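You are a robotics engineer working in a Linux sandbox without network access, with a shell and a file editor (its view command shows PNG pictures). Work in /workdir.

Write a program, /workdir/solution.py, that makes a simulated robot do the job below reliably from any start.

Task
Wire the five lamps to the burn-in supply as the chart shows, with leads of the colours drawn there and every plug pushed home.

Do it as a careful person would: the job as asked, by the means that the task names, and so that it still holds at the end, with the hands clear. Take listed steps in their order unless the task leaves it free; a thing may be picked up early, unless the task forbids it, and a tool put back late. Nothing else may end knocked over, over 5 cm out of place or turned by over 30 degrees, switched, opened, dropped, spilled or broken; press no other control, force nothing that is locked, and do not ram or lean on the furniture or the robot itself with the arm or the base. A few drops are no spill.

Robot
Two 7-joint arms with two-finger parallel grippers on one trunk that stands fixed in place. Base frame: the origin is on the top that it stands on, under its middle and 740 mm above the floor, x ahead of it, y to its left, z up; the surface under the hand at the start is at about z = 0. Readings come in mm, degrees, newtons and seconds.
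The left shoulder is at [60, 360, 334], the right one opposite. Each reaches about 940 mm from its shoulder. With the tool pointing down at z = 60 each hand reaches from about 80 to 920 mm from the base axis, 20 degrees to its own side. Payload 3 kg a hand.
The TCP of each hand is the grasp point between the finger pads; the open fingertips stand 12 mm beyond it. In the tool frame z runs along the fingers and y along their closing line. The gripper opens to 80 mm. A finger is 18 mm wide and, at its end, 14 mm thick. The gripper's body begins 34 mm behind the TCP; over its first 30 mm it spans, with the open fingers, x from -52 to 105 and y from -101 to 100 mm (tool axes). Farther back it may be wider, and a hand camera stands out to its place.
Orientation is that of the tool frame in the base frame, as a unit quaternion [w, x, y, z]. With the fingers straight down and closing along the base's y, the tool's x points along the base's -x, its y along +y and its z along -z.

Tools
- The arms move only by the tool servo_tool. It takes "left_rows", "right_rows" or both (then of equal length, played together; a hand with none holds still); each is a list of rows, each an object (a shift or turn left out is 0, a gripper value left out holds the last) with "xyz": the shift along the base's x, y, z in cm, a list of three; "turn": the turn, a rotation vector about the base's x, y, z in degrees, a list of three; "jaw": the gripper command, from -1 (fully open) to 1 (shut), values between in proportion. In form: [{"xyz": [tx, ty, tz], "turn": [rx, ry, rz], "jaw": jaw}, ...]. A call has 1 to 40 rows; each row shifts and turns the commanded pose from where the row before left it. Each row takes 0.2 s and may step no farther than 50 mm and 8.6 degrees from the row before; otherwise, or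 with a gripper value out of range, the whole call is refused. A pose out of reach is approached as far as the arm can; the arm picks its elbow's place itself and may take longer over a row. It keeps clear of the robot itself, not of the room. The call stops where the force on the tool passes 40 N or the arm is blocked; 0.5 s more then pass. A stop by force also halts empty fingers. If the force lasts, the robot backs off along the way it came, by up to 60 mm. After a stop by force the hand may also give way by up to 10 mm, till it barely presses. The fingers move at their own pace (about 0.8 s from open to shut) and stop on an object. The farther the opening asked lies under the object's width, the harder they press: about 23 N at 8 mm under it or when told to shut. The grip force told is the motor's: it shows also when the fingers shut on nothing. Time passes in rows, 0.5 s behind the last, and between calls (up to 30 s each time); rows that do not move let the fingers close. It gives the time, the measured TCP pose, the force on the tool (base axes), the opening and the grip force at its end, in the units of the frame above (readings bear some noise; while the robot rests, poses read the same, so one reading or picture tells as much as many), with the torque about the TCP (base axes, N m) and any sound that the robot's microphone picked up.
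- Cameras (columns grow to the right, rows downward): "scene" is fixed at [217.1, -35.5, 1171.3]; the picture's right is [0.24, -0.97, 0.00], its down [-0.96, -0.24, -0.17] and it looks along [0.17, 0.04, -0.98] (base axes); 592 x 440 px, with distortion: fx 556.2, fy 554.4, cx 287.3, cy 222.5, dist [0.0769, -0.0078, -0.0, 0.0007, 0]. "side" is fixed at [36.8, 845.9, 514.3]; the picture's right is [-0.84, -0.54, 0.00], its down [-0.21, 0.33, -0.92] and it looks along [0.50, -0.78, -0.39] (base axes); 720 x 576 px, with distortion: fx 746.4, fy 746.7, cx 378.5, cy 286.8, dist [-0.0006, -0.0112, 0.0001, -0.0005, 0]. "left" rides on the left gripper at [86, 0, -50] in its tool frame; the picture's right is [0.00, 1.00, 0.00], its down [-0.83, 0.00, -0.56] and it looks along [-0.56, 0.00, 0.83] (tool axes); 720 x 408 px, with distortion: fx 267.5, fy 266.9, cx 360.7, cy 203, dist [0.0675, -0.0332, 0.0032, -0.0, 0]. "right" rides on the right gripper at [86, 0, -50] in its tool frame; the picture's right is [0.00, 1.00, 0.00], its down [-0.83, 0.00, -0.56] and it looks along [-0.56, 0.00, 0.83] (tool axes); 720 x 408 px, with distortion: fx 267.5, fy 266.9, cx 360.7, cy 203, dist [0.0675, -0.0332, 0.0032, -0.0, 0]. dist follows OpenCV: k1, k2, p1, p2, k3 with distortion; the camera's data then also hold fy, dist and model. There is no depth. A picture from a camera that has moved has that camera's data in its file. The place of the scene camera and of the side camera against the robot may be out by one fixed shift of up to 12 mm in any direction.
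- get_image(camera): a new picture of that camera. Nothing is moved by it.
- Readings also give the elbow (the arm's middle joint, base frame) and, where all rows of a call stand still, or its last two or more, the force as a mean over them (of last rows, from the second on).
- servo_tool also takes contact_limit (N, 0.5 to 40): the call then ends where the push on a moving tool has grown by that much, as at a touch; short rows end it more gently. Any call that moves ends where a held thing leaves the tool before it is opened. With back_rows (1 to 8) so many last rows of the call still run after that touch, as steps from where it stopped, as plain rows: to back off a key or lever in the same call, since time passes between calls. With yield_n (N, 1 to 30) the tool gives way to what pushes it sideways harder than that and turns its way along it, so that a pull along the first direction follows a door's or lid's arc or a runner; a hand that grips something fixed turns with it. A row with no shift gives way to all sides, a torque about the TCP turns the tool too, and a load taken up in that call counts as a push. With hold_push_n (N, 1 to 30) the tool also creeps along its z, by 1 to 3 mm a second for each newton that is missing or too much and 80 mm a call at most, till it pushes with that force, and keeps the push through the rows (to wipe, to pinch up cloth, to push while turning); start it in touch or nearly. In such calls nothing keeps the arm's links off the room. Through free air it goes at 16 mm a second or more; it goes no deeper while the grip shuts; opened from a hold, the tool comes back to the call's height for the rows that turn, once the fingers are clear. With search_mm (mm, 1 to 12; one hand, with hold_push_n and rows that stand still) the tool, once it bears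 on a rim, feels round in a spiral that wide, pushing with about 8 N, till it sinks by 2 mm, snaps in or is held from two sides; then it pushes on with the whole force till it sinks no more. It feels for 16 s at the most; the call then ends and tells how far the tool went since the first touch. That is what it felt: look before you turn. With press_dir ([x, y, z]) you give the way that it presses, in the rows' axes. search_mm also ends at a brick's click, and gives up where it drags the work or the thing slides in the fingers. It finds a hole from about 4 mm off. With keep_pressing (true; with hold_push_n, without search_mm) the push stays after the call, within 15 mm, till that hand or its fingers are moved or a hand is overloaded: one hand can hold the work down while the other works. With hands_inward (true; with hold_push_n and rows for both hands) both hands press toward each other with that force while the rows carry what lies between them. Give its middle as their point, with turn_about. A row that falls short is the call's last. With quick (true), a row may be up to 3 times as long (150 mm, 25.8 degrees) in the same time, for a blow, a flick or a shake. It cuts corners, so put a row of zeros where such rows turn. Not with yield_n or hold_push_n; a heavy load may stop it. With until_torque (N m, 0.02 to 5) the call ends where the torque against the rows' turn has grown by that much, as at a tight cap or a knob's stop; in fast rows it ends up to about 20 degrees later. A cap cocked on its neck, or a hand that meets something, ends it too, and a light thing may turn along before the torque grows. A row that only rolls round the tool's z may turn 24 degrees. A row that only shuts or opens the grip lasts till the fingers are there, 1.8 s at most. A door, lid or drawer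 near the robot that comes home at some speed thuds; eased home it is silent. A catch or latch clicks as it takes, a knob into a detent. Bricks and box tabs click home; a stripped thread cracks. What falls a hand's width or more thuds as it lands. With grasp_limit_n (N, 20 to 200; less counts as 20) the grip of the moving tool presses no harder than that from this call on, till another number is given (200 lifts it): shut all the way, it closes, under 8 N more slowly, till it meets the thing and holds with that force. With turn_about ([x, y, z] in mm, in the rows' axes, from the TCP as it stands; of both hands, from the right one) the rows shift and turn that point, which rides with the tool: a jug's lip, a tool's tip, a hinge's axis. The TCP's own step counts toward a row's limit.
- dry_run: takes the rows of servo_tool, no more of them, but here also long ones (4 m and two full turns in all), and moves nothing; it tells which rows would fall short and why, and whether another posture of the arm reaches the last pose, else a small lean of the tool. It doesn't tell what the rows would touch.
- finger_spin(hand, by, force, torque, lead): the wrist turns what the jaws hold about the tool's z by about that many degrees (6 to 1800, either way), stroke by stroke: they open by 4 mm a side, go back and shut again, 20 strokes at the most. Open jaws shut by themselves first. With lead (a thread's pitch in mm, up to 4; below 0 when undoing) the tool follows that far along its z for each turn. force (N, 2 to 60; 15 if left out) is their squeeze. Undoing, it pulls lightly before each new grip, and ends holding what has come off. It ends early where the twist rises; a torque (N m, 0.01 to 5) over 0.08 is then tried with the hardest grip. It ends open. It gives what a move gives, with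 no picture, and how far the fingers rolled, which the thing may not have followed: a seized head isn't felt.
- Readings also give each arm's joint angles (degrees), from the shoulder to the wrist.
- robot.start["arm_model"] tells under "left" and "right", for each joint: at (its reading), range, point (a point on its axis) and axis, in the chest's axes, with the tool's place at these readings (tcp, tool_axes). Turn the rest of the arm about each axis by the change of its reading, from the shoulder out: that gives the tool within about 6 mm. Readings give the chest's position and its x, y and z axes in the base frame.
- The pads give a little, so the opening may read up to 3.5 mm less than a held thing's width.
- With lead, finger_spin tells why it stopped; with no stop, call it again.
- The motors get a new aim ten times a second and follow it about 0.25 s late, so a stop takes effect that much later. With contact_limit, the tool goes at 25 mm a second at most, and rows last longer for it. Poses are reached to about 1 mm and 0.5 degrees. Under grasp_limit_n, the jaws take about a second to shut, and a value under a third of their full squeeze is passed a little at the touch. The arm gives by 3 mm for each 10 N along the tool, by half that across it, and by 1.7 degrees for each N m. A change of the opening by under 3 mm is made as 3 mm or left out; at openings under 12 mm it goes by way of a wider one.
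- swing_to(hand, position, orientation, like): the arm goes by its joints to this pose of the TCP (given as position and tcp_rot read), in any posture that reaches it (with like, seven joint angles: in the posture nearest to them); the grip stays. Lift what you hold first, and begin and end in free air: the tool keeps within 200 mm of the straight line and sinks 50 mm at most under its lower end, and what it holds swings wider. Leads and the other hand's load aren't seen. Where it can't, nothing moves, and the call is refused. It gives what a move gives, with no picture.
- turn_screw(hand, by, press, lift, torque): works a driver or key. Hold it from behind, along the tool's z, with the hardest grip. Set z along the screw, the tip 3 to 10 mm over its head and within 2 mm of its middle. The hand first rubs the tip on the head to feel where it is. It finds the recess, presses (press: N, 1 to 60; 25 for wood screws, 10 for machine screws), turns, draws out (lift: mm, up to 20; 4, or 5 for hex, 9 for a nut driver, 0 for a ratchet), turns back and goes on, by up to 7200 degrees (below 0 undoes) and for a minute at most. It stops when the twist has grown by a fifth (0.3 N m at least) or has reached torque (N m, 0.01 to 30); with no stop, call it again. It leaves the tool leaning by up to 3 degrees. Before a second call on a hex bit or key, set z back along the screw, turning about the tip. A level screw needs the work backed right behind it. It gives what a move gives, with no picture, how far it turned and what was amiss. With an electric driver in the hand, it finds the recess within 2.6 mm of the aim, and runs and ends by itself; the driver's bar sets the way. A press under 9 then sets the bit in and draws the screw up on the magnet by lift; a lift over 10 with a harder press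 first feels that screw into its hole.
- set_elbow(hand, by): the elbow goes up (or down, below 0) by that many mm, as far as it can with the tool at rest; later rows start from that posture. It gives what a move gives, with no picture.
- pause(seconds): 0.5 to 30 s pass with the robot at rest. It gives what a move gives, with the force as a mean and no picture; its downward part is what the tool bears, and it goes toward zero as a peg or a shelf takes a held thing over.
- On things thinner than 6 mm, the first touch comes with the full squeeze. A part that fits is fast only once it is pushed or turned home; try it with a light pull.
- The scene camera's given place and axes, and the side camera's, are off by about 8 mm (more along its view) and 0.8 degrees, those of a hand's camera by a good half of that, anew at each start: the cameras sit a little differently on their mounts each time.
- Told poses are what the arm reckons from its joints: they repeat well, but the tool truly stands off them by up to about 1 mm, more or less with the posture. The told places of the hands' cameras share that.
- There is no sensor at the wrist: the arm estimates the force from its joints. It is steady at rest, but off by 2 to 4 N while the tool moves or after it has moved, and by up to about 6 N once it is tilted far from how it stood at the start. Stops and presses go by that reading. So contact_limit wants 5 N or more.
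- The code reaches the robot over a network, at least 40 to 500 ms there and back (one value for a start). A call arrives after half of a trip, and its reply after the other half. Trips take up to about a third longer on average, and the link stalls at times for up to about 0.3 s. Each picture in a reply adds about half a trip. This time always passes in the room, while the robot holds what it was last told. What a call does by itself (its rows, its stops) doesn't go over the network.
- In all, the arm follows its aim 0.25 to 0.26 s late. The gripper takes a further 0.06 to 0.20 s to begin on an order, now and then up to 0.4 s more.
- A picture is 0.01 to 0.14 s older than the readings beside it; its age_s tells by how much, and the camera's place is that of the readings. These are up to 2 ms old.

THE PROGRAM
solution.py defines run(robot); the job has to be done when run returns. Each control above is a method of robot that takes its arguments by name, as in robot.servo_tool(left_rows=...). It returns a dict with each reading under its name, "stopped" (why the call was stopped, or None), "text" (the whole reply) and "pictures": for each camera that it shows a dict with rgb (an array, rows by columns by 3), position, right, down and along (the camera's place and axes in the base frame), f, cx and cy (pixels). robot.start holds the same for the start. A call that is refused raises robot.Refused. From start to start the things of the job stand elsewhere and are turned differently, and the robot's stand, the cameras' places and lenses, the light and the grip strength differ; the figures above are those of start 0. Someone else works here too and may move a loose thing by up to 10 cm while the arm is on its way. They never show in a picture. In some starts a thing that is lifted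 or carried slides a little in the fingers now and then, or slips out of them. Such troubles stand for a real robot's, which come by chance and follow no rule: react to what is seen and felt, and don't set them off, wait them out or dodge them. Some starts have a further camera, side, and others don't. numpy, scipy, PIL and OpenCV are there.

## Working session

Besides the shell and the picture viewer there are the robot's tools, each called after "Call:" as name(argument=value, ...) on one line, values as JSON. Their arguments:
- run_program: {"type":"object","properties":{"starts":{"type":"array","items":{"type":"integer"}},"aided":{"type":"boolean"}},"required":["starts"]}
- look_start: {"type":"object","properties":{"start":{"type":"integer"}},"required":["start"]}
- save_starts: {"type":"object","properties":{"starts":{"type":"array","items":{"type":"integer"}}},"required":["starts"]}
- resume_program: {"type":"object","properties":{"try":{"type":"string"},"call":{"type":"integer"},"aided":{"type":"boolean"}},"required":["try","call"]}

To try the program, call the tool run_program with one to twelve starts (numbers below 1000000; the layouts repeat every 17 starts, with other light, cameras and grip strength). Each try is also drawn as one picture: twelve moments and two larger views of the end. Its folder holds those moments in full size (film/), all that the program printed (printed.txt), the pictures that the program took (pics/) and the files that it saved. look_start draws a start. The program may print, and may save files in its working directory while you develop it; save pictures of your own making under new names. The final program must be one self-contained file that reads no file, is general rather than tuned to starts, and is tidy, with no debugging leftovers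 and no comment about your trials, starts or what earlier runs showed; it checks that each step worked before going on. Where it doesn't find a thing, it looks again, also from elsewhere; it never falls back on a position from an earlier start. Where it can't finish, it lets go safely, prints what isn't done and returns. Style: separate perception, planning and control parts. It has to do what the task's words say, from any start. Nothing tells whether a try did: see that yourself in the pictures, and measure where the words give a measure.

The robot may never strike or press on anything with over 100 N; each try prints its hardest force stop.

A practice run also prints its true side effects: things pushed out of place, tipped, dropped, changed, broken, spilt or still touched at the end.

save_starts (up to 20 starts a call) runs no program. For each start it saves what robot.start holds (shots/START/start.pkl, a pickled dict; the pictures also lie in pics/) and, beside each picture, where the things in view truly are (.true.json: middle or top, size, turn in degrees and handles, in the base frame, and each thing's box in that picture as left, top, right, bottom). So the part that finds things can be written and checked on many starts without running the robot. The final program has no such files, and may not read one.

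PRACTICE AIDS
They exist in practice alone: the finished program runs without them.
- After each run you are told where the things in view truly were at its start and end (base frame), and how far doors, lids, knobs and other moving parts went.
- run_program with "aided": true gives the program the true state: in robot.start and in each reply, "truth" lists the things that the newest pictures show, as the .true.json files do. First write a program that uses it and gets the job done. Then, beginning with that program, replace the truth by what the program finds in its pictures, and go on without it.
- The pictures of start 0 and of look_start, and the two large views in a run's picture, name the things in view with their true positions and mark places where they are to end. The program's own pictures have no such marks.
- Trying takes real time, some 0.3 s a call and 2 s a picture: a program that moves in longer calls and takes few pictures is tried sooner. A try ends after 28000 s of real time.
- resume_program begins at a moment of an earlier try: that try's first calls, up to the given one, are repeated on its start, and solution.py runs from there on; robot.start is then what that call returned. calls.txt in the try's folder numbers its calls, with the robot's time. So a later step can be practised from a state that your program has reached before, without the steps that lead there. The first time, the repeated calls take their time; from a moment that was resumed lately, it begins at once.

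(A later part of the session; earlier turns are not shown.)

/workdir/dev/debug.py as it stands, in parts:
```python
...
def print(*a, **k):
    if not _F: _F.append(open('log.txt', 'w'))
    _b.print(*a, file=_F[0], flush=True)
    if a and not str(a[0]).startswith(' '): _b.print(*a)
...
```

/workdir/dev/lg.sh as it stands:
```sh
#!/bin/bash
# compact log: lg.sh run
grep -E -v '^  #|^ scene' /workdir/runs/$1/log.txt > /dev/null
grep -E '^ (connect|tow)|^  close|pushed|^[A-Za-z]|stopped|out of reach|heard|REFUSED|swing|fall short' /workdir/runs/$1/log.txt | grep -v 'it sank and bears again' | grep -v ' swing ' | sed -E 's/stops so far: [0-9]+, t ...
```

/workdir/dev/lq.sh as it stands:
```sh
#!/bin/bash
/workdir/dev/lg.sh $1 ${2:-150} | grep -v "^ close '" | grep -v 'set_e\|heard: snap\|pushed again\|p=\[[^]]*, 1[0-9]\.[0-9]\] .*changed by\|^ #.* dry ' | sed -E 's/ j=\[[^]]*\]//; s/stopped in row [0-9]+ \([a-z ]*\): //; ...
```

```bash
cd /workdir; dev/lq.sh 031_start62 130 | cut -c1-200 | head -120
```

```text
 tow 'blue', 'right', [163.4, 130.6, 14.7], yaw=188.9, pitch=-15.0), cost=2.7, yaw=188.9, ahead=-115.0) [ 550., -450., 7.], ya
 STOPPED "the force on the tool changed by as much as was asked; the commanded pose now lies on the
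 #40 servo r t=90 p=[162.4, 129.3, 14.2] w=28.4 the force on the
 connect 'blue', 'right', [ 558.5, -485.4, 14.5], yaw=-30.8), cost=0.4, yaw=-30.8) supply [ 210.3 -209.2 7. ]
 pushed blue right [ 2.4 -0.7 0. ] 1
 tow 'red', 'right', [263.1, 205.9, 13. ], yaw=3.7), cost=2.2, yaw=3.7, ahead=91.0) [ 500., -450., 7.], yaw=0)
 STOPPED "the force on the tool changed by as much as was asked; the commanded pose now lies on the
 #88 servo r t=304 p=[262.5, 208.0, 12.2] w=28.4 the force on the 
 connect 'red', 'right', [ 497.5, -453.2, 14.5], yaw=15.0), cost=0.8, yaw=15.0) supply [ 233.4 -253.4 7. ]
 pushed red right [-0.2 -0.5 0.7] 1
 connect 'blue', 'left', [ 189.7, -169.2, 14.5], yaw=-100.7), cost=1.0, yaw=-100.7) lamp None
 pushed blue left [ 2. -0.9 -0.6] 1
 connect 'red', 'left', [ 247. , -240.2, 14.5], yaw=-110.5), opening=32.0, cost=5.1, yaw=-98.5) lamp None
 pushed red left [ 1.5 -1. -3. ] 1
 connect 'green', 'right', [ 425.6, -336.4, 14.5], yaw=-27.4), cost=3.7, yaw=-27.4) supply [192.3 223.8 7. ]
 #198 servo r t=689 p=[427.0, -336.9, 16.4] w=28.1 the force on t
 pushed green right [ 1.9 -0.9 3. ] 1
 connect 'orange', 'right', [ 482.6, -354.3, 14.5], yaw=-25.1), cost=0.5, yaw=-25.1) supply [ 436.6 -486.3 7. ]
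 pushed orange right [ 2.3 -0.7 1.4] 1
 connect 'black', 'right', [471.1, 242.2, 14.5], yaw=36.3), cost=1.0, yaw=36.3) supply [ 436.5 -421.3 7. ]
 pushed black right [ 0.6 -0.5 0.8] 1
 connect 'black', 'right', [ 412. , -387.2, 14.5], yaw=-89.9), cost=0.6, yaw=-89.9) lamp None
 pushed black right [ 0.8 -0.4 0.8] 1
 connect 'orange', 'right', [ 402.5, -469.9, 14.5], yaw=-56.2), cost=0.5, yaw=-56.2) lamp None
 pushed orange right [1.9 0. 0.3] 1
 tow 'green', 'right', [216.5, -61.4, 13. ], yaw=18.4), opening=36.0, cost=3.9, yaw=354.4, ahead=133.0) [171.6, 159.1, 7. ], y
 STOPPED "the force on the tool changed by as much as was asked; the commanded pose now lies on the
 #339 servo r t=1211 p=[217.7, -61.0, 16.1] w=28.1 the force on t
 STOPPED "the force on the tool changed by as much as was asked; the commanded pose now lies on the
 #340 servo r t=1212 p=[217.7, -61.0, 16.1] w=28.1 the force on t
 STOPPED "the force on the tool changed by as much as was asked; the commanded pose now lies on the
 #343 servo r t=1220 p=[220.2, -61.5, 112.7] w=2.9 the force on t
FAILED lay green
UNPLUG ('orange', 'lamp')
 #384 servo r t=1319 p=[363.7, -114.9, 105.5] w=13.0 heard: pop
UNPLUG ('green', 'supply')
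 #420 servo r t=1424 p=[284.9, -49.4, 47.9] w=13.0 heard: pop
 connect 'green', 'right', [ 460.6, -405.6, 14.5], yaw=66.2), cost=0.4, yaw=66.2) supply [ 351.8 -383.2 7. ]
 pushed green right [ 1. -0.6 -1.2] 1
 connect 'green', 'right', [ 344.6, -356.6, 14.5], yaw=-98.1), opening=48.0, cost=2.4, yaw=-110.1) lamp None
 pushed green right [ 2.3 -0.6 0.3] 1
 connect 'orange', 'left', [193.8, 17.1, 14.5], yaw=-226.8), cost=0.8, yaw=133.1) lamp None
 pushed orange left [ 0.7 -0.9 -1.1] 1
inspect 0 [0.9, 1.0, 1.0, 1.0, 1.0, 0.4, 0.4, 1.0, 1.0, 1.0]
done in 17
real time 1481 cpu 68
```

```bash
cd /workdir; dev/lq.sh 031_start66 130 | grep -v STOPPED | cut -c1-170; echo ======; dev/lq.sh 031_start67 130 | grep -v STOPPED| cut -c1-170
```

```text
 connect 'black', 'left', [405.3, 353.8, 14.5], yaw=-12.8), cost=0.5, yaw=-12.8) supply [216.7 64.7 7. ]
 pushed black left [-0.7 0.4 0.5] 1
 tow 'orange', 'right', [ 423.4, -435.3, 14.5], yaw=-11.2), cost=1.3, yaw=-11.2) [350., 250., 7.], yaw=60)
 #67 servo r t=225 p=[196.1, -16.6, 440.2] w=13.2 heard: thud
 connect 'orange', 'left', [353.3, 246.2, 14.5], yaw=64.6), cost=0.7, yaw=64.6) supply [216.8 -0.3 7. ]
 pushed orange left [ 1.1 0.6 -1.4] 1
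 connect 'orange', 'right', [189.9, -10.7, 14.5], yaw=70.1), cost=0.8, yaw=70.1) lamp None
REGRIP
 pushed orange right [-0.3 0.1 3.2] 0
FAILED push orange
FAILED aside orange
UNPLUG ('orange', 'supply')
 #165 servo l t=533 p=[285.5, -280.5, 47.9] w=13.2 heard: pop
 connect 'orange', 'left', [350.4, 440.9, 14.5], yaw=-26.0), cost=1.5, yaw=-26.0) supply [125.6 -43. 7. ]
 #193 servo l t=672 p=[352.5, 441.3, 14.8] w=13.2 the force on th
FAILED carry orange
 #196 servo l t=677 p=[351.5, 441.8, 15.0] w=13.2 the force on th
 tow 'orange', 'left', [351.1, 441.7, 14.5], yaw=-30.3), cost=4.8, yaw=-30.3) [350., 350., 7.], yaw=-120)
 connect 'orange', 'left', [371.1, 381.4, 14.5], yaw=-105.2), cost=1.7, yaw=-105.2) supply [216.8 -0.3 7. ]
 pushed orange left [1.4 1.1 0.1] 1
 tow 'orange', 'right', [150.8, -22.3, 15.4], yaw=35.3, pitch=32.0), opening=36.0, cost=4.5, yaw=59.3, ahead=55.0) [ 412.7, -48
MISSED orange False
 tow 'orange', 'right', [154.4, -18.3, 15.4], yaw=42.4, pitch=32.0), opening=32.0, cost=6.7, yaw=54.4, ahead=49.0) [ 412.7, -48
MISSED orange False
 tow 'orange', 'left', [154. , -18.6, 13. ], yaw=-147.8), opening=36.0, cost=6.5, yaw=236.1, ahead=-49.0) [209.9, -54.9, 7. ],
 #322 servo l t=1056 p=[155.1, -19.5, 12.4] w=32.0 the force on
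MISSED orange True
 #327 servo l t=1069 p=[270.1, -150.5, 379.7] w=80.0 heard: thud, thud
 tow 'orange', 'right', [154.2, -70.6, 13. ], yaw=144.2), cost=2.3, yaw=144.2, ahead=85.0) [ 412.7, -487.9, 7. ], yaw=-45.7)
 #340 servo r t=1097 p=[155.3, -70.5, 12.7] w=27.8 the force o
 connect 'orange', 'right', [ 393.3, -452.3, 14.5], yaw=11.6), cost=0.9, yaw=11.6) lamp None
 pushed orange right [ 2.4 0.7 -0.5] 1
 tow 'green', 'left', [361.7, 400.8, 13. ], yaw=-9.4), cost=2.1, yaw=350.5, ahead=-67.0) [350., 250., 7.], yaw=30)
 #382 servo l t=1219 p=[361.1, 400.2, 12.5] w=27.8 the force on the 
 connect 'green', 'right', [347. , 234.3, 14.5], yaw=34.2), cost=0.4, yaw=34.2) supply [261.9 188.4 7. ]
 pushed green right [0.2 0.5 0.3] 1
 connect 'green', 'right', [256.5, 163.8, 14.5], yaw=100.3), cost=3.6, yaw=100.3) lamp None
 #430 servo r t=1406 p=[252.5, 164.5, 15.7] w=27.8 the force on the
 pushed green right [ 5.3 1.1 -3.3] 1
 connect 'black', 'right', [192.8, 33.4, 14.5], yaw=92.9), cost=0.4, yaw=92.9) lamp None
 pushed black right [ 1.5 -0. 0.5] 1
 connect 'blue', 'left', [376.9, 188.6, 14.5], yaw=4.8), cost=1.1, yaw=4.8) supply [175.1 234. 7. ]
REGRIP
 pushed blue left [2.6 0.7 0.8] 0
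FAILED push blue
 connect 'blue', 'left', [344.7, 208.8, 14.5], yaw=-82.7), cost=1.8, yaw=-82.7) supply [229.4 146.4 7. ]
 #521 servo l t=1748 p=[345.4, 201.9, 16.3] w=28.0 the force on the 
 pushed blue left [3.4 0.8 1.4] 1
 tow 'red', 'left', [362.4, 146.3, 13. ], yaw=-44.8), cost=1.8, yaw=315.1, ahead=49.0) [300., 150., 7.], yaw=-90)
 #548 servo l t=1846 p=[362.8, 146.6, 12.2] w=28.0 the force on 
 tow 'red', 'right', [313. , 231.4, 13. ], yaw=85.5), cost=2.2, yaw=445.5, ahead=-115.0) [350., 250., 7.], yaw=30)
 #572 servo r t=1935 p=[312.8, 231.8, 12.0] w=28.0 the force on th
 #577 servo r t=1962 p=[208.7, 169.8, 302.4] w=2.8 right hand out of reach, approached as far a
FAILED lay red
 connect 'red', 'right', [339.3, 268.2, 14.5], yaw=8.7), cost=0.5, yaw=8.7) supply [341.7 265.4 7. ]
 pushed red right [2.3 0.5 0.2] 1
 connect 'red', 'right', [312.7, 265.1, 14.5], yaw=71.8), cost=0.9, yaw=71.8) lamp None
 pushed red right [1.2 0.9 0.2] 1
 connect 'blue', 'right', [195.3, 121.1, 14.5], yaw=86.4), cost=0.4, yaw=86.4) lamp None
 pushed blue right [ 2. 0.5 -0.5] 1
inspect 0 [0.3, 1.0, 1.0, 1.0, 1.0, 0.5, 1.0, 1.0, 1.0, 1.0]
done in 24
real time 1923 cpu 85
======
 connect 'green', 'right', [ 556.1, -194.9, 14.5], yaw=-26.4), opening=60.0, cost=1.8, yaw=-26.4) supply [ 220.6 -214.7 7. ]
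 pushed green right [ 0.4 -0.4 1.3] 1
 connect 'black', 'left', [440.6, 515.1, 14.5], yaw=1.3), cost=0.5, yaw=1.3) supply [221.2 191. 7. ]
 pushed black left [-1.2 1.2 1. ] 1
 connect 'black', 'right', [185.6, 154.7, 14.5], yaw=102.9), cost=0.9, yaw=102.9) lamp None
 pushed black right [ 0.4 0. -1.2] 1
 connect 'orange', 'right', [ 464.9, -237.2, 14.5], yaw=-28.4), opening=60.0, cost=2.2, yaw=-28.4) supply [ 432.2 -409.2 7. ]
 pushed orange right [-2.8 -0.1 1.5] 1
 connect 'orange', 'right', [ 411.5, -386.6, 14.5], yaw=-46.6), cost=0.7, yaw=-46.6) lamp None
 pushed orange right [2.1 0. 0.6] 1
 tow 'green', 'left', [ 223.9, -191.1, 13. ], yaw=-75.5), cost=1.9, yaw=284.4, ahead=55.0) [ 343.5, -271.3, 7. ], yaw=-75.3)
 #164 servo l t=557 p=[224.4, -191.5, 12.6] w=27.6 the force on 
 connect 'green', 'left', [ 343. , -304.7, 14.5], yaw=-98.1), cost=0.5, yaw=-98.1) lamp None
 pushed green left [ 0.8 0.4 -1. ] 1
 connect 'blue', 'left', [390.4, 363.9, 14.5], yaw=8.0), cost=0.4, yaw=8.0) supply [ 199.4 -195.1 7. ]
 pushed blue left [2.1 0.7 2.2] 1
 connect 'red', 'left', [366. , 270.5, 14.5], yaw=-57.5), opening=44.0, cost=2.0, yaw=-57.5) supply [455.9 498.8 7. ]
 close None
MISSED red False
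 tow 'red', 'left', [264.4, 357. , 15.4], yaw=-35.4, pitch=32.0), cost=3.7, yaw=324.5, ahead=91.0) [400., 400., 7.], yaw=-30)
 #243 servo l t=836 p=[264.7, 359.3, 15.4] w=27.6 the force on the
 connect 'red', 'left', [392.8, 402.8, 14.5], yaw=-57.0), cost=0.4, yaw=-57.0) supply [455.9 498.8 7. ]
 pushed red left [2.7 0.8 0.5] 1
 connect 'red', 'left', [434.5, 481.5, 14.5], yaw=69.9), cost=0.5, yaw=69.9) lamp None
 pushed red left [0.7 0.4 0.2] 1
 tow 'blue', 'right', [268.7, 62. , 14.9], yaw=140.7, pitch=18.0), cost=2.9, yaw=500.7, ahead=-91.0) [388.8, 389.7, 7. ], yaw=
 #312 servo r t=1090 p=[269.3, 62.4, 14.7] w=28.5 the force on 
MISSED blue True
 tow 'blue', 'left', [270.6, 61.8, 14.7], yaw=-39.6, pitch=-15.0), cost=4.7, yaw=320.3, ahead=91.0) [388.8, 389.7, 7. ], yaw=6
 #330 servo l t=1139 p=[269.1, 61.6, 14.1] w=31.8 the force on 
MISSED blue True
 tow 'blue', 'left', [259.5, 36.6, 14.7], yaw=-219.3, pitch=-15.0), opening=78.0, cost=4.7, yaw=500.6, ahead=-73.0) [436. , 377
 close None
MISSED blue False
 tow 'blue', 'right', [257.9, 39.2, 13. ], yaw=126.3), opening=79, cost=6.7, yaw=498.3, ahead=-73.0) [188.2, -70.9, 7. ], yaw=
MISSED blue False
 tow 'blue', 'right', [270. , 62.7, 14.9], yaw=139.4, pitch=18.0), cost=7.4, yaw=499.4, ahead=-91.0) [388.8, 389.7, 7. ], yaw=
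MISSED blue False
 tow 'blue', 'left', [245.9, 83.3, 13. ], yaw=-27.8), opening=32.0, cost=3.7, yaw=320.1, ahead=115.0) [188.2, -70.9, 7. ], yaw
MISSED blue False
UNPLUG ('red', 'lamp')
 #457 servo l t=1505 p=[413.7, 114.9, 105.1] w=14.1 heard: pop
UNPLUG ('blue', 'supply')
 #493 servo l t=1621 p=[335.0, 114.5, 47.3] w=12.9 heard: pop
 connect 'blue', 'left', [408.6, 606.1, 14.5], yaw=-22.5), cost=0.3, yaw=-22.5) supply [483.7 422.6 7. ]
 pushed blue left [ 2.1 1. -3. ] 1
 connect 'blue', 'left', [457.1, 402.8, 14.5], yaw=64.5), cost=0.5, yaw=64.5) lamp None
 pushed blue left [ 1. 0.9 -2. ] 1
 connect 'red', 'left', [355.2, 503.1, 14.5], yaw=107.9), cost=0.4, yaw=107.9) lamp None
 pushed red left [-0.8 0.1 0.7] 1
inspect 0 [1.0, 0.6, 0.5, 1.0, 1.0, 1.0, 1.0, 1.0, 1.0, 1.0]
done in 23
real time 1376 cpu 82
```

```bash
cd /workdir; ls runs/031_start71; grep -n "force" runs/031_start71/log.txt | grep -v "changed by as much" | cut -c1-330 | head -20; cat runs/031_start71/printed.txt | tail -12 | cut -c1-250
```

```text
calls.txt
film
film.png
log.txt
pics
printed.txt
shots.pkl
solution.py
970:  STOPPED 'stopped in row 1 (left hand): the force on the tool passed its limit at 89 N (the readings are from after the stop); the commanded pose is now the measured one'
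971:  #822 servo l t=2755 p=[352.7, 80.4, 47.7] F=[-5.6, 1.4, 5.4] w=12.9 j=[-65, -36, 121, 147, 70, 33, -6] stops so far: 1, the hardest at 89 N stopped in row 1 (left hand): the force on the tool passed its limit at 89 N (the readings are from after the stop); the commanded pose is now the measured one
inspect 1 [1.0, 0.01, 0.56, 1.0, 1.0, 1.0]
UNPLUG ('green', 'lamp')
UNPLUG ('black', 'lamp')
MISSED red True
UNPLUG ('blue', 'lamp')
UNPLUG ('red', 'supply')
FAILED aside red
UNPLUG ('blue', 'supply')
MISSED red False
MISSED red False
Not done: no way was found to take the remaining leads. Leads not known to be wired: red blue
real time 2720 cpu 138
```

```bash
cd /workdir; grep -h "STOPPED" runs/0[23]*/log.txt | grep -v "changed by as much" | sed -E 's/[0-9]+(\.[0-9]+)?/N/g' | sort | uniq -c | sort -rn | head; grep "STOPPED" runs/0[23]*/log.txt | grep -v "changed by as much" | grep -E "[0-9]+ N" | cut -c1-200 | head -30
```

```text
     12   STOPPED 'stopped in row N (right hand): it sank and bears again, or is held from two sides; the commanded pose is now the measured one'
     12   STOPPED 'stopped in row N (left hand): it sank and bears again, or is held from two sides; the commanded pose is now the measured one'
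      1   STOPPED 'stopped in row N (right hand): the force on the tool passed its limit at N N (the readings are from after the stop); the commanded pose is now the measured one'
      1   STOPPED 'stopped in row N (left hand): the force on the tool passed its limit at N N (the readings are from after the stop); the commanded pose is now the measured one'
runs/031_start71/log.txt:  STOPPED 'stopped in row 1 (left hand): the force on the tool passed its limit at 89 N (the readings are from after the stop); the commanded pose is now the measured one'
runs/031_start72/log.txt:  STOPPED 'stopped in row 4 (right hand): the force on the tool passed its limit at 40 N (the readings are from after the stop); the commanded pose is now the measured one'
```

```bash
cd /workdir; sed -n 960,976p runs/031_start71/log.txt | cut -c1-260; echo; n=$(grep -n "passed its limit at 40" runs/031_start72/log.txt | head -1 | cut -d: -f1); sed -n $((n-8)),$((n+5))p runs/031_start72/log.txt | cut -c1-260; grep -n "^ *82[0-3]" runs/031_start71/calls.txt | cut -c1-300
```

```text
  #814 image right shot195
  #815 servo r t=2737 p=[429.0, -609.9, 380.3] F=[-0.2, 0.4, -0.6] w=79.6 j=[-51, -28, 22, 143, -14, 52, -113]
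  #816 image right shot196
  #817 swing r t=2740 p=[169.4, -770.4, 560.2] F=[0.6, 0.4, -0.3] w=79.6 j=[-72, -22, -2, 108, -1, 94, -44]
 scene [('blue', 210.0, -91.0, -95, 0.86, 36), ('red', 368.0, 123.0, 61, 0.75, 1)]
UNPLUG ('red', 'supply')
  #818 servo l t=2748 p=[357.5, 81.2, 111.9] F=[0.0, 1.5, -0.1] w=27.8 j=[-49, -32, 101, 150, 57, 38, 3]
  #819 servo l t=2751 p=[357.2, 80.6, 64.9] F=[-0.1, -0.7, 1.3] w=27.8 j=[-62, -34, 117, 148, 66, 34, -3]
  #820 servo l t=2752 p=[356.1, 80.5, 52.4] F=[-0.6, -0.5, 4.3] w=27.8 j=[-64, -36, 120, 147, 69, 33, -5]
  #821 servo l t=2754 p=[356.3, 81.4, 47.2] F=[-1.7, 0.8, 3.3] w=27.8 j=[-65, -37, 121, 147, 70, 33, -6]
  STOPPED 'stopped in row 1 (left hand): the force on the tool passed its limit at 89 N (the readings are from after the stop); the commanded pose is now the measured one'
  #822 servo l t=2755 p=[352.7, 80.4, 47.7] F=[-5.6, 1.4, 5.4] w=12.9 j=[-65, -36, 121, 147, 70, 33, -6] stops so far: 1, the hardest at 89 N stopped in row 1 (left hand): the force on the tool passed its limit at 89 N (the readings are from after the stop); t
  #823 servo l t=2757 p=[333.9, 80.1, 45.9] F=[0.4, 0.2, 0.4] w=12.9 j=[-62, -35, 121, 149, 72, 32, -4] heard: pop stops so far: 1, the hardest at 89 N
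  #824 dry every row is in reach
  STOPPED "stopped in row 17 (left hand): the force on the tool changed by as much as was asked; the commanded pose now lies on the row's line, as far along as the tool got"
  #825 servo l t=2784 p=[398.1, 295.3, 435.1] F=[-1.2, -4.9, -8.2] w=13.1 j=[-25, -45, 26, 139, 18, 83, -8] stops so far: 1, the hardest at 89 N stopped in row 17 (left hand): the force on the tool changed by as much as was asked; the commanded pose now lies o
FAILED aside red

 scene [('black', 140.0, -111.0, -138, 0.92, 47)]
  #331 dry every row is in reach
 tow Hold(colour='black', hand='right', pose=Pose(xyz=array([184.4, -69. ,  13. ]), yaw=47.420299067050365, pitch=0.0), opening=28.0, cost=1.819199087437611, place=array([184.4, -69. ,   7. ]), yaw=407.4202990670504, plug=None, ahead=-55.0) Pose(xyz=array([ 39
  #332 servo r t=1095 p=[184.7, -69.2, 109.2] F=[0.2, 0.3, 0.0] w=79.6 j=[-4, -59, 91, 164, 81, 60, -32]
  #333 image right shot83
  close Hold(colour='black', hand='right', pose=Pose(xyz=array([183.3, -67.6,  13. ]), yaw=48.33945622961329, pitch=0.0), opening=28.0, cost=1.2532711629277355, place=array([183.3, -67.6,   2. ]), yaw=408.3394562296133, plug=None, ahead=0.0)
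  #334 servo r t=1098 p=[182.5, -67.8, 30.9] F=[0.6, -2.7, 1.1] w=28.3 j=[-27, -40, 117, 159, 89, 35, -41]
  #335 servo r t=1100 p=[182.6, -67.8, 13.7] F=[-0.7, -1.4, 2.7] w=28.3 j=[-33, -40, 123, 157, 93, 33, -44]
  STOPPED 'stopped in row 4 (right hand): the force on the tool passed its limit at 40 N (the readings are from after the stop); the commanded pose is now the measured one'
  #336 servo r t=1101 p=[182.5, -68.5, 12.3] F=[-1.1, -1.7, 0.6] w=28.3 j=[-33, -41, 123, 157, 93, 33, -44] stops so far: 1, the hardest at 40 N stopped in row 4 (right hand): the force on the tool passed its limit at 40 N (the readings are from after the stop
  #337 servo r t=1102 p=[182.6, -68.5, 13.5] F=[0.1, -2.4, 0.5] w=28.3 j=[-33, -40, 123, 157, 93, 33, -44] stops so far: 1, the hardest at 40 N
  #338 servo r t=1104 p=[182.6, -68.5, 13.5] F=[0.0, -2.4, 0.5] w=2.5 j=[-33, -41, 123, 157, 93, 33, -44] stops so far: 1, the hardest at 40 N
  #339 servo r t=1126 p=[391.6, -417.7, 102.0] F=[-1.0, -0.5, 0.8] w=2.5 j=[-56, -6, 51, 167, 15, 17, -134] stops so far: 1, the hardest at 40 N
  #340 servo r t=1129 p=[391.6, -417.6, 102.0] F=[-0.9, -0.9, 1.0] w=79.6 j=[-56, -5, 51, 167, 15, 17, -134] stops so far: 1, the hardest at 40 N
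820:820 2751.9 s servo_tool
821:821 2754.1 s servo_tool
822:822 2755.3 s servo_tool
823:823 2756.9 s servo_tool
```

```bash
cd /workdir; sed -n 976,1200p runs/031_start71/log.txt | grep -v "image\|swing\|dry" | sed -E 's/ j=\[[^]]*\]//; s/stops so far: 1, the hardest at 89 N//' | cut -c1-210 | grep -v "p=\[[^]]*, 3[78][0-9]\.[0-9]\]" | head -70
```

```text
FAILED aside red
  #826 servo l t=2794 p=[333.3, 80.6, 443.7] F=[0.8, 1.8, -0.8] w=13.1 
  #827 set_e l t=2795 p=[333.4, 80.7, 443.5] F=[1.6, 2.4, -2.2] w=13.1 left hand out of reach, approached as far as the arm can: row 1 
  STOPPED "stopped in row 6 (left hand): the force on the tool changed by as much as was asked; the commanded pose now lies on the row's line, as far along as the tool got"
  #828 servo l t=2805 p=[333.4, 80.6, 221.4] F=[-0.5, 0.6, -0.9] w=12.9  stopped in row 6 (left hand): the force on the tool changed by as much as was asked; the commanded pose now lies on the row's line, as fa
  #829 servo l t=2814 p=[334.0, 80.8, 24.9] F=[0.2, 0.3, 2.1] w=12.9  stopped in row 7 (left hand): the force on the tool changed by as much as was asked; the commanded pose now lies on the row's line, as far a
  #830 servo l t=2816 p=[333.9, 80.4, 24.6] F=[0.6, 0.7, 0.8] w=27.8 
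  #831 servo l t=2818 p=[333.1, 81.2, 84.3] F=[0.2, 2.4, -2.5] w=27.8 
 scene [('red', 356.0, 77.0, -14, 0.71, 7)]
 scene [('red', 357.0, 77.0, -14, 0.71, 7)]
UNPLUG ('blue', 'supply')
  #856 servo l t=2886 p=[359.0, 15.2, 111.8] F=[-0.9, 2.2, 0.1] w=28.3 
  #857 servo l t=2888 p=[359.4, 15.0, 65.4] F=[-1.2, 0.3, 1.2] w=28.3 
  #858 servo l t=2889 p=[359.4, 15.5, 52.5] F=[-1.1, 0.1, 1.5] w=28.3 
  #859 servo l t=2891 p=[359.7, 15.1, 48.0] F=[-0.9, 1.6, 0.5] w=28.3 
  #860 servo l t=2893 p=[359.4, 15.2, 47.2] F=[-1.3, 1.0, 0.1] w=13.3 
  #861 servo l t=2895 p=[333.3, 15.0, 47.5] F=[0.6, 0.1, 1.7] w=13.3 heard: pop 
  #863 servo l t=2945 p=[93.3, 600.2, 439.8] F=[-0.2, 0.2, -1.0] w=13.3 
  #864 set_e l t=2947 p=[93.6, 600.2, 439.7] F=[0.5, 1.3, -0.3] w=13.3 left hand out of reach, approached as far as the arm can: row 1 
  #865 servo l t=2968 p=[400.5, 599.6, 33.3] F=[-0.5, 2.3, 2.4] w=13.3 
  #866 servo l t=2970 p=[401.1, 599.2, 20.5] F=[-1.7, 1.3, 0.5] w=13.3 
  #867 servo l t=2972 p=[400.9, 599.4, 16.0] F=[-0.7, 2.0, 0.3] w=13.3 
  #868 servo l t=2974 p=[401.1, 599.6, 15.7] F=[-0.8, 2.8, 0.0] w=28.3 
  #869 servo l t=2975 p=[400.5, 599.4, 75.4] F=[0.3, 1.8, -0.5] w=28.3 
 scene []
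 scene [('blue', 389.0, 596.0, -73, 0.82, 19), ('red', 126.0, 665.0, 113, 0.71, 1)]
 connect Hold(colour='red', hand='left', pose=Pose(xyz=array([127.1, 663.2,  14.5]), yaw=113.46969491464127, pitch=0.0), opening=28.0, cost=1.539631060096088, place=array([126.3, 665. ,   7. ]), yaw=113.4696949
  #895 servo l t=3040 p=[127.5, 662.4, 110.3] F=[-1.3, 1.8, -0.9] w=79.6 
  close Hold(colour='red', hand='left', pose=Pose(xyz=array([128.8, 667.9,  14.5]), yaw=-63.65870164785491, pitch=0.0), opening=28.0, cost=1.4748796680904483, place=array([129.7, 666.1,   7. ]), yaw=-63.6587016
MISSED red False
 scene []
 scene [('blue', 389.0, 596.0, -73, 0.82, 20), ('red', 126.0, 666.0, 114, 0.71, 1)]
 connect Hold(colour='red', hand='left', pose=Pose(xyz=array([126.9, 663.7,  14.5]), yaw=113.84243827936349, pitch=0.0), opening=28.0, cost=4.55902283965694, place=array([126.1, 665.6,   7. ]), yaw=113.84243827
  #922 servo l t=3107 p=[127.0, 663.1, 110.2] F=[-1.3, 0.9, -0.7] w=79.6 
  close None
MISSED red False
 scene []
 scene [('blue', 389.0, 596.0, -73, 0.82, 20), ('red', 126.0, 666.0, 116, 0.71, 1)]
Not done: no way was found to take the remaining leads. Leads not known to be wired: red blue
real time 2720 cpu 138
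```

View /workdir/runs/031_start71/film.png

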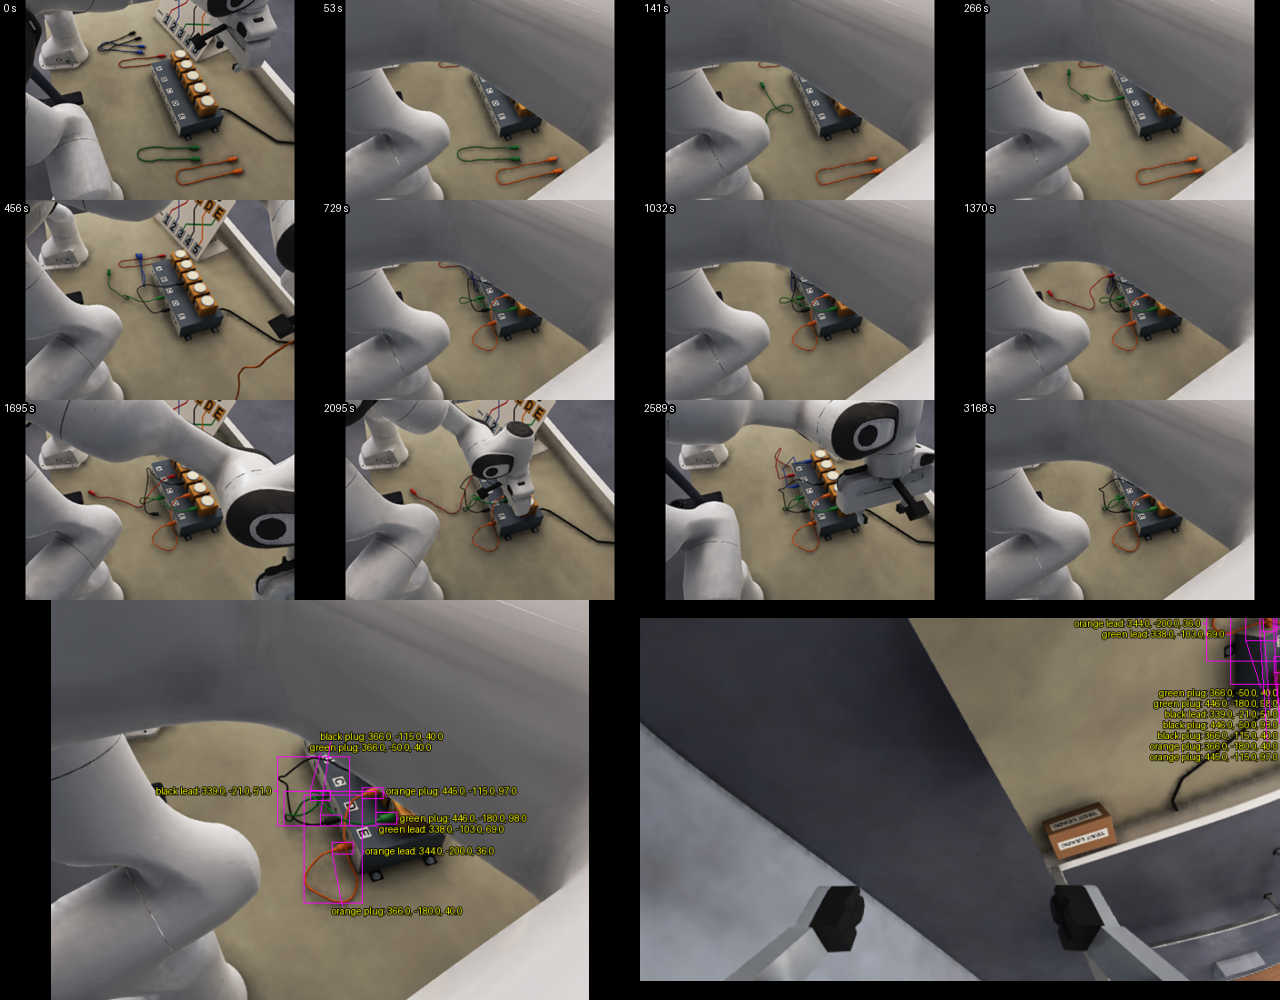

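```bash
cd /workdir; cat > dev/t40.py <<'E'
import re,glob,sys
from collections import Counter
C=Counter()
for f in sorted(glob.glob('/workdir/runs/0[23]*/log.txt')):
    run=f.split('/')[-2]
    if run[:3] not in ('025','026','027','031')+tuple(sys.argv[1:]): continue
    L=open(f).read().split('\n'); last=None; closes=[]
    for l in L:
        if l.startswith((' connect',' tow')): last=l; closes=[]; C['take '+l.split()[0]+(' cable' if 'plug=None' in l else ' plug')]+=1
        elif l.startswith('  close'): closes.append(l)
        elif l.startswith('MISSED'):
            kind=last.split()[0]+(' cable' if 'plug=None' in last else ' plug')
            if l.endswith('True'): why='shut'
            elif not closes: why='travel'
            elif closes[-1].strip()=='close None': why='none'
            else:
                y0=float(re.search(r'yaw=(-?[\d.]+)',last)[1]); y1=float(re.search(r'yaw=(-?[\d.]+)',closes[-1])[1]); c=float(re.search(r'cost=([\d.]+)',closes[-1])[1])
                why='flip' if abs(y0-y1)>60 else 'cost' if c>6.5 else 'other'
            C[kind+' '+why]+=1
            print(run,kind,why,l.split()[1],end=' | ')
        elif l.startswith(('FAILED','UNPLUG','REGRIP')): C[' '.join(l.split()[:2] if l[0]=='F' else l.split()[:1])]+=1
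    C['runs']+=1
print(); print(sorted(C.items()))
E
python3 dev/t40.py
```

```text
026_start12 tow cable shut red | 026_start9 tow cable cost green | 027_start48 tow plug shut black | 027_start49 connect plug none orange | 031_start63 connect plug shut red | 031_start63 connect plug shut red | 031_start66 tow cable other orange | 031_start66 tow cable cost orange | 031_start66 tow cable shut orange | 031_start67 connect plug none red | 031_start67 tow cable shut blue | 031_start67 tow cable shut blue | 031_start67 tow cable none blue | 031_start67 tow cable cost blue | 031_start67 tow cable cost blue | 031_start67 tow cable cost blue | 031_start71 tow cable shut red | 031_start71 connect plug flip red | 031_start71 connect plug none red | 031_start72 connect plug none black | 
[('FAILED aside', 2), ('FAILED carry', 1), ('FAILED lay', 8), ('FAILED push', 5), ('REGRIP', 6), ('UNPLUG', 14), ('connect plug flip', 1), ('connect plug none', 4), ('connect plug shut', 2), ('runs', 29), ('take connect plug', 263), ('take tow cable', 87), ('take tow plug', 10), ('tow cable cost', 5), ('tow cable none', 1), ('tow cable other', 1), ('tow cable shut', 5), ('tow plug shut', 1)]
```

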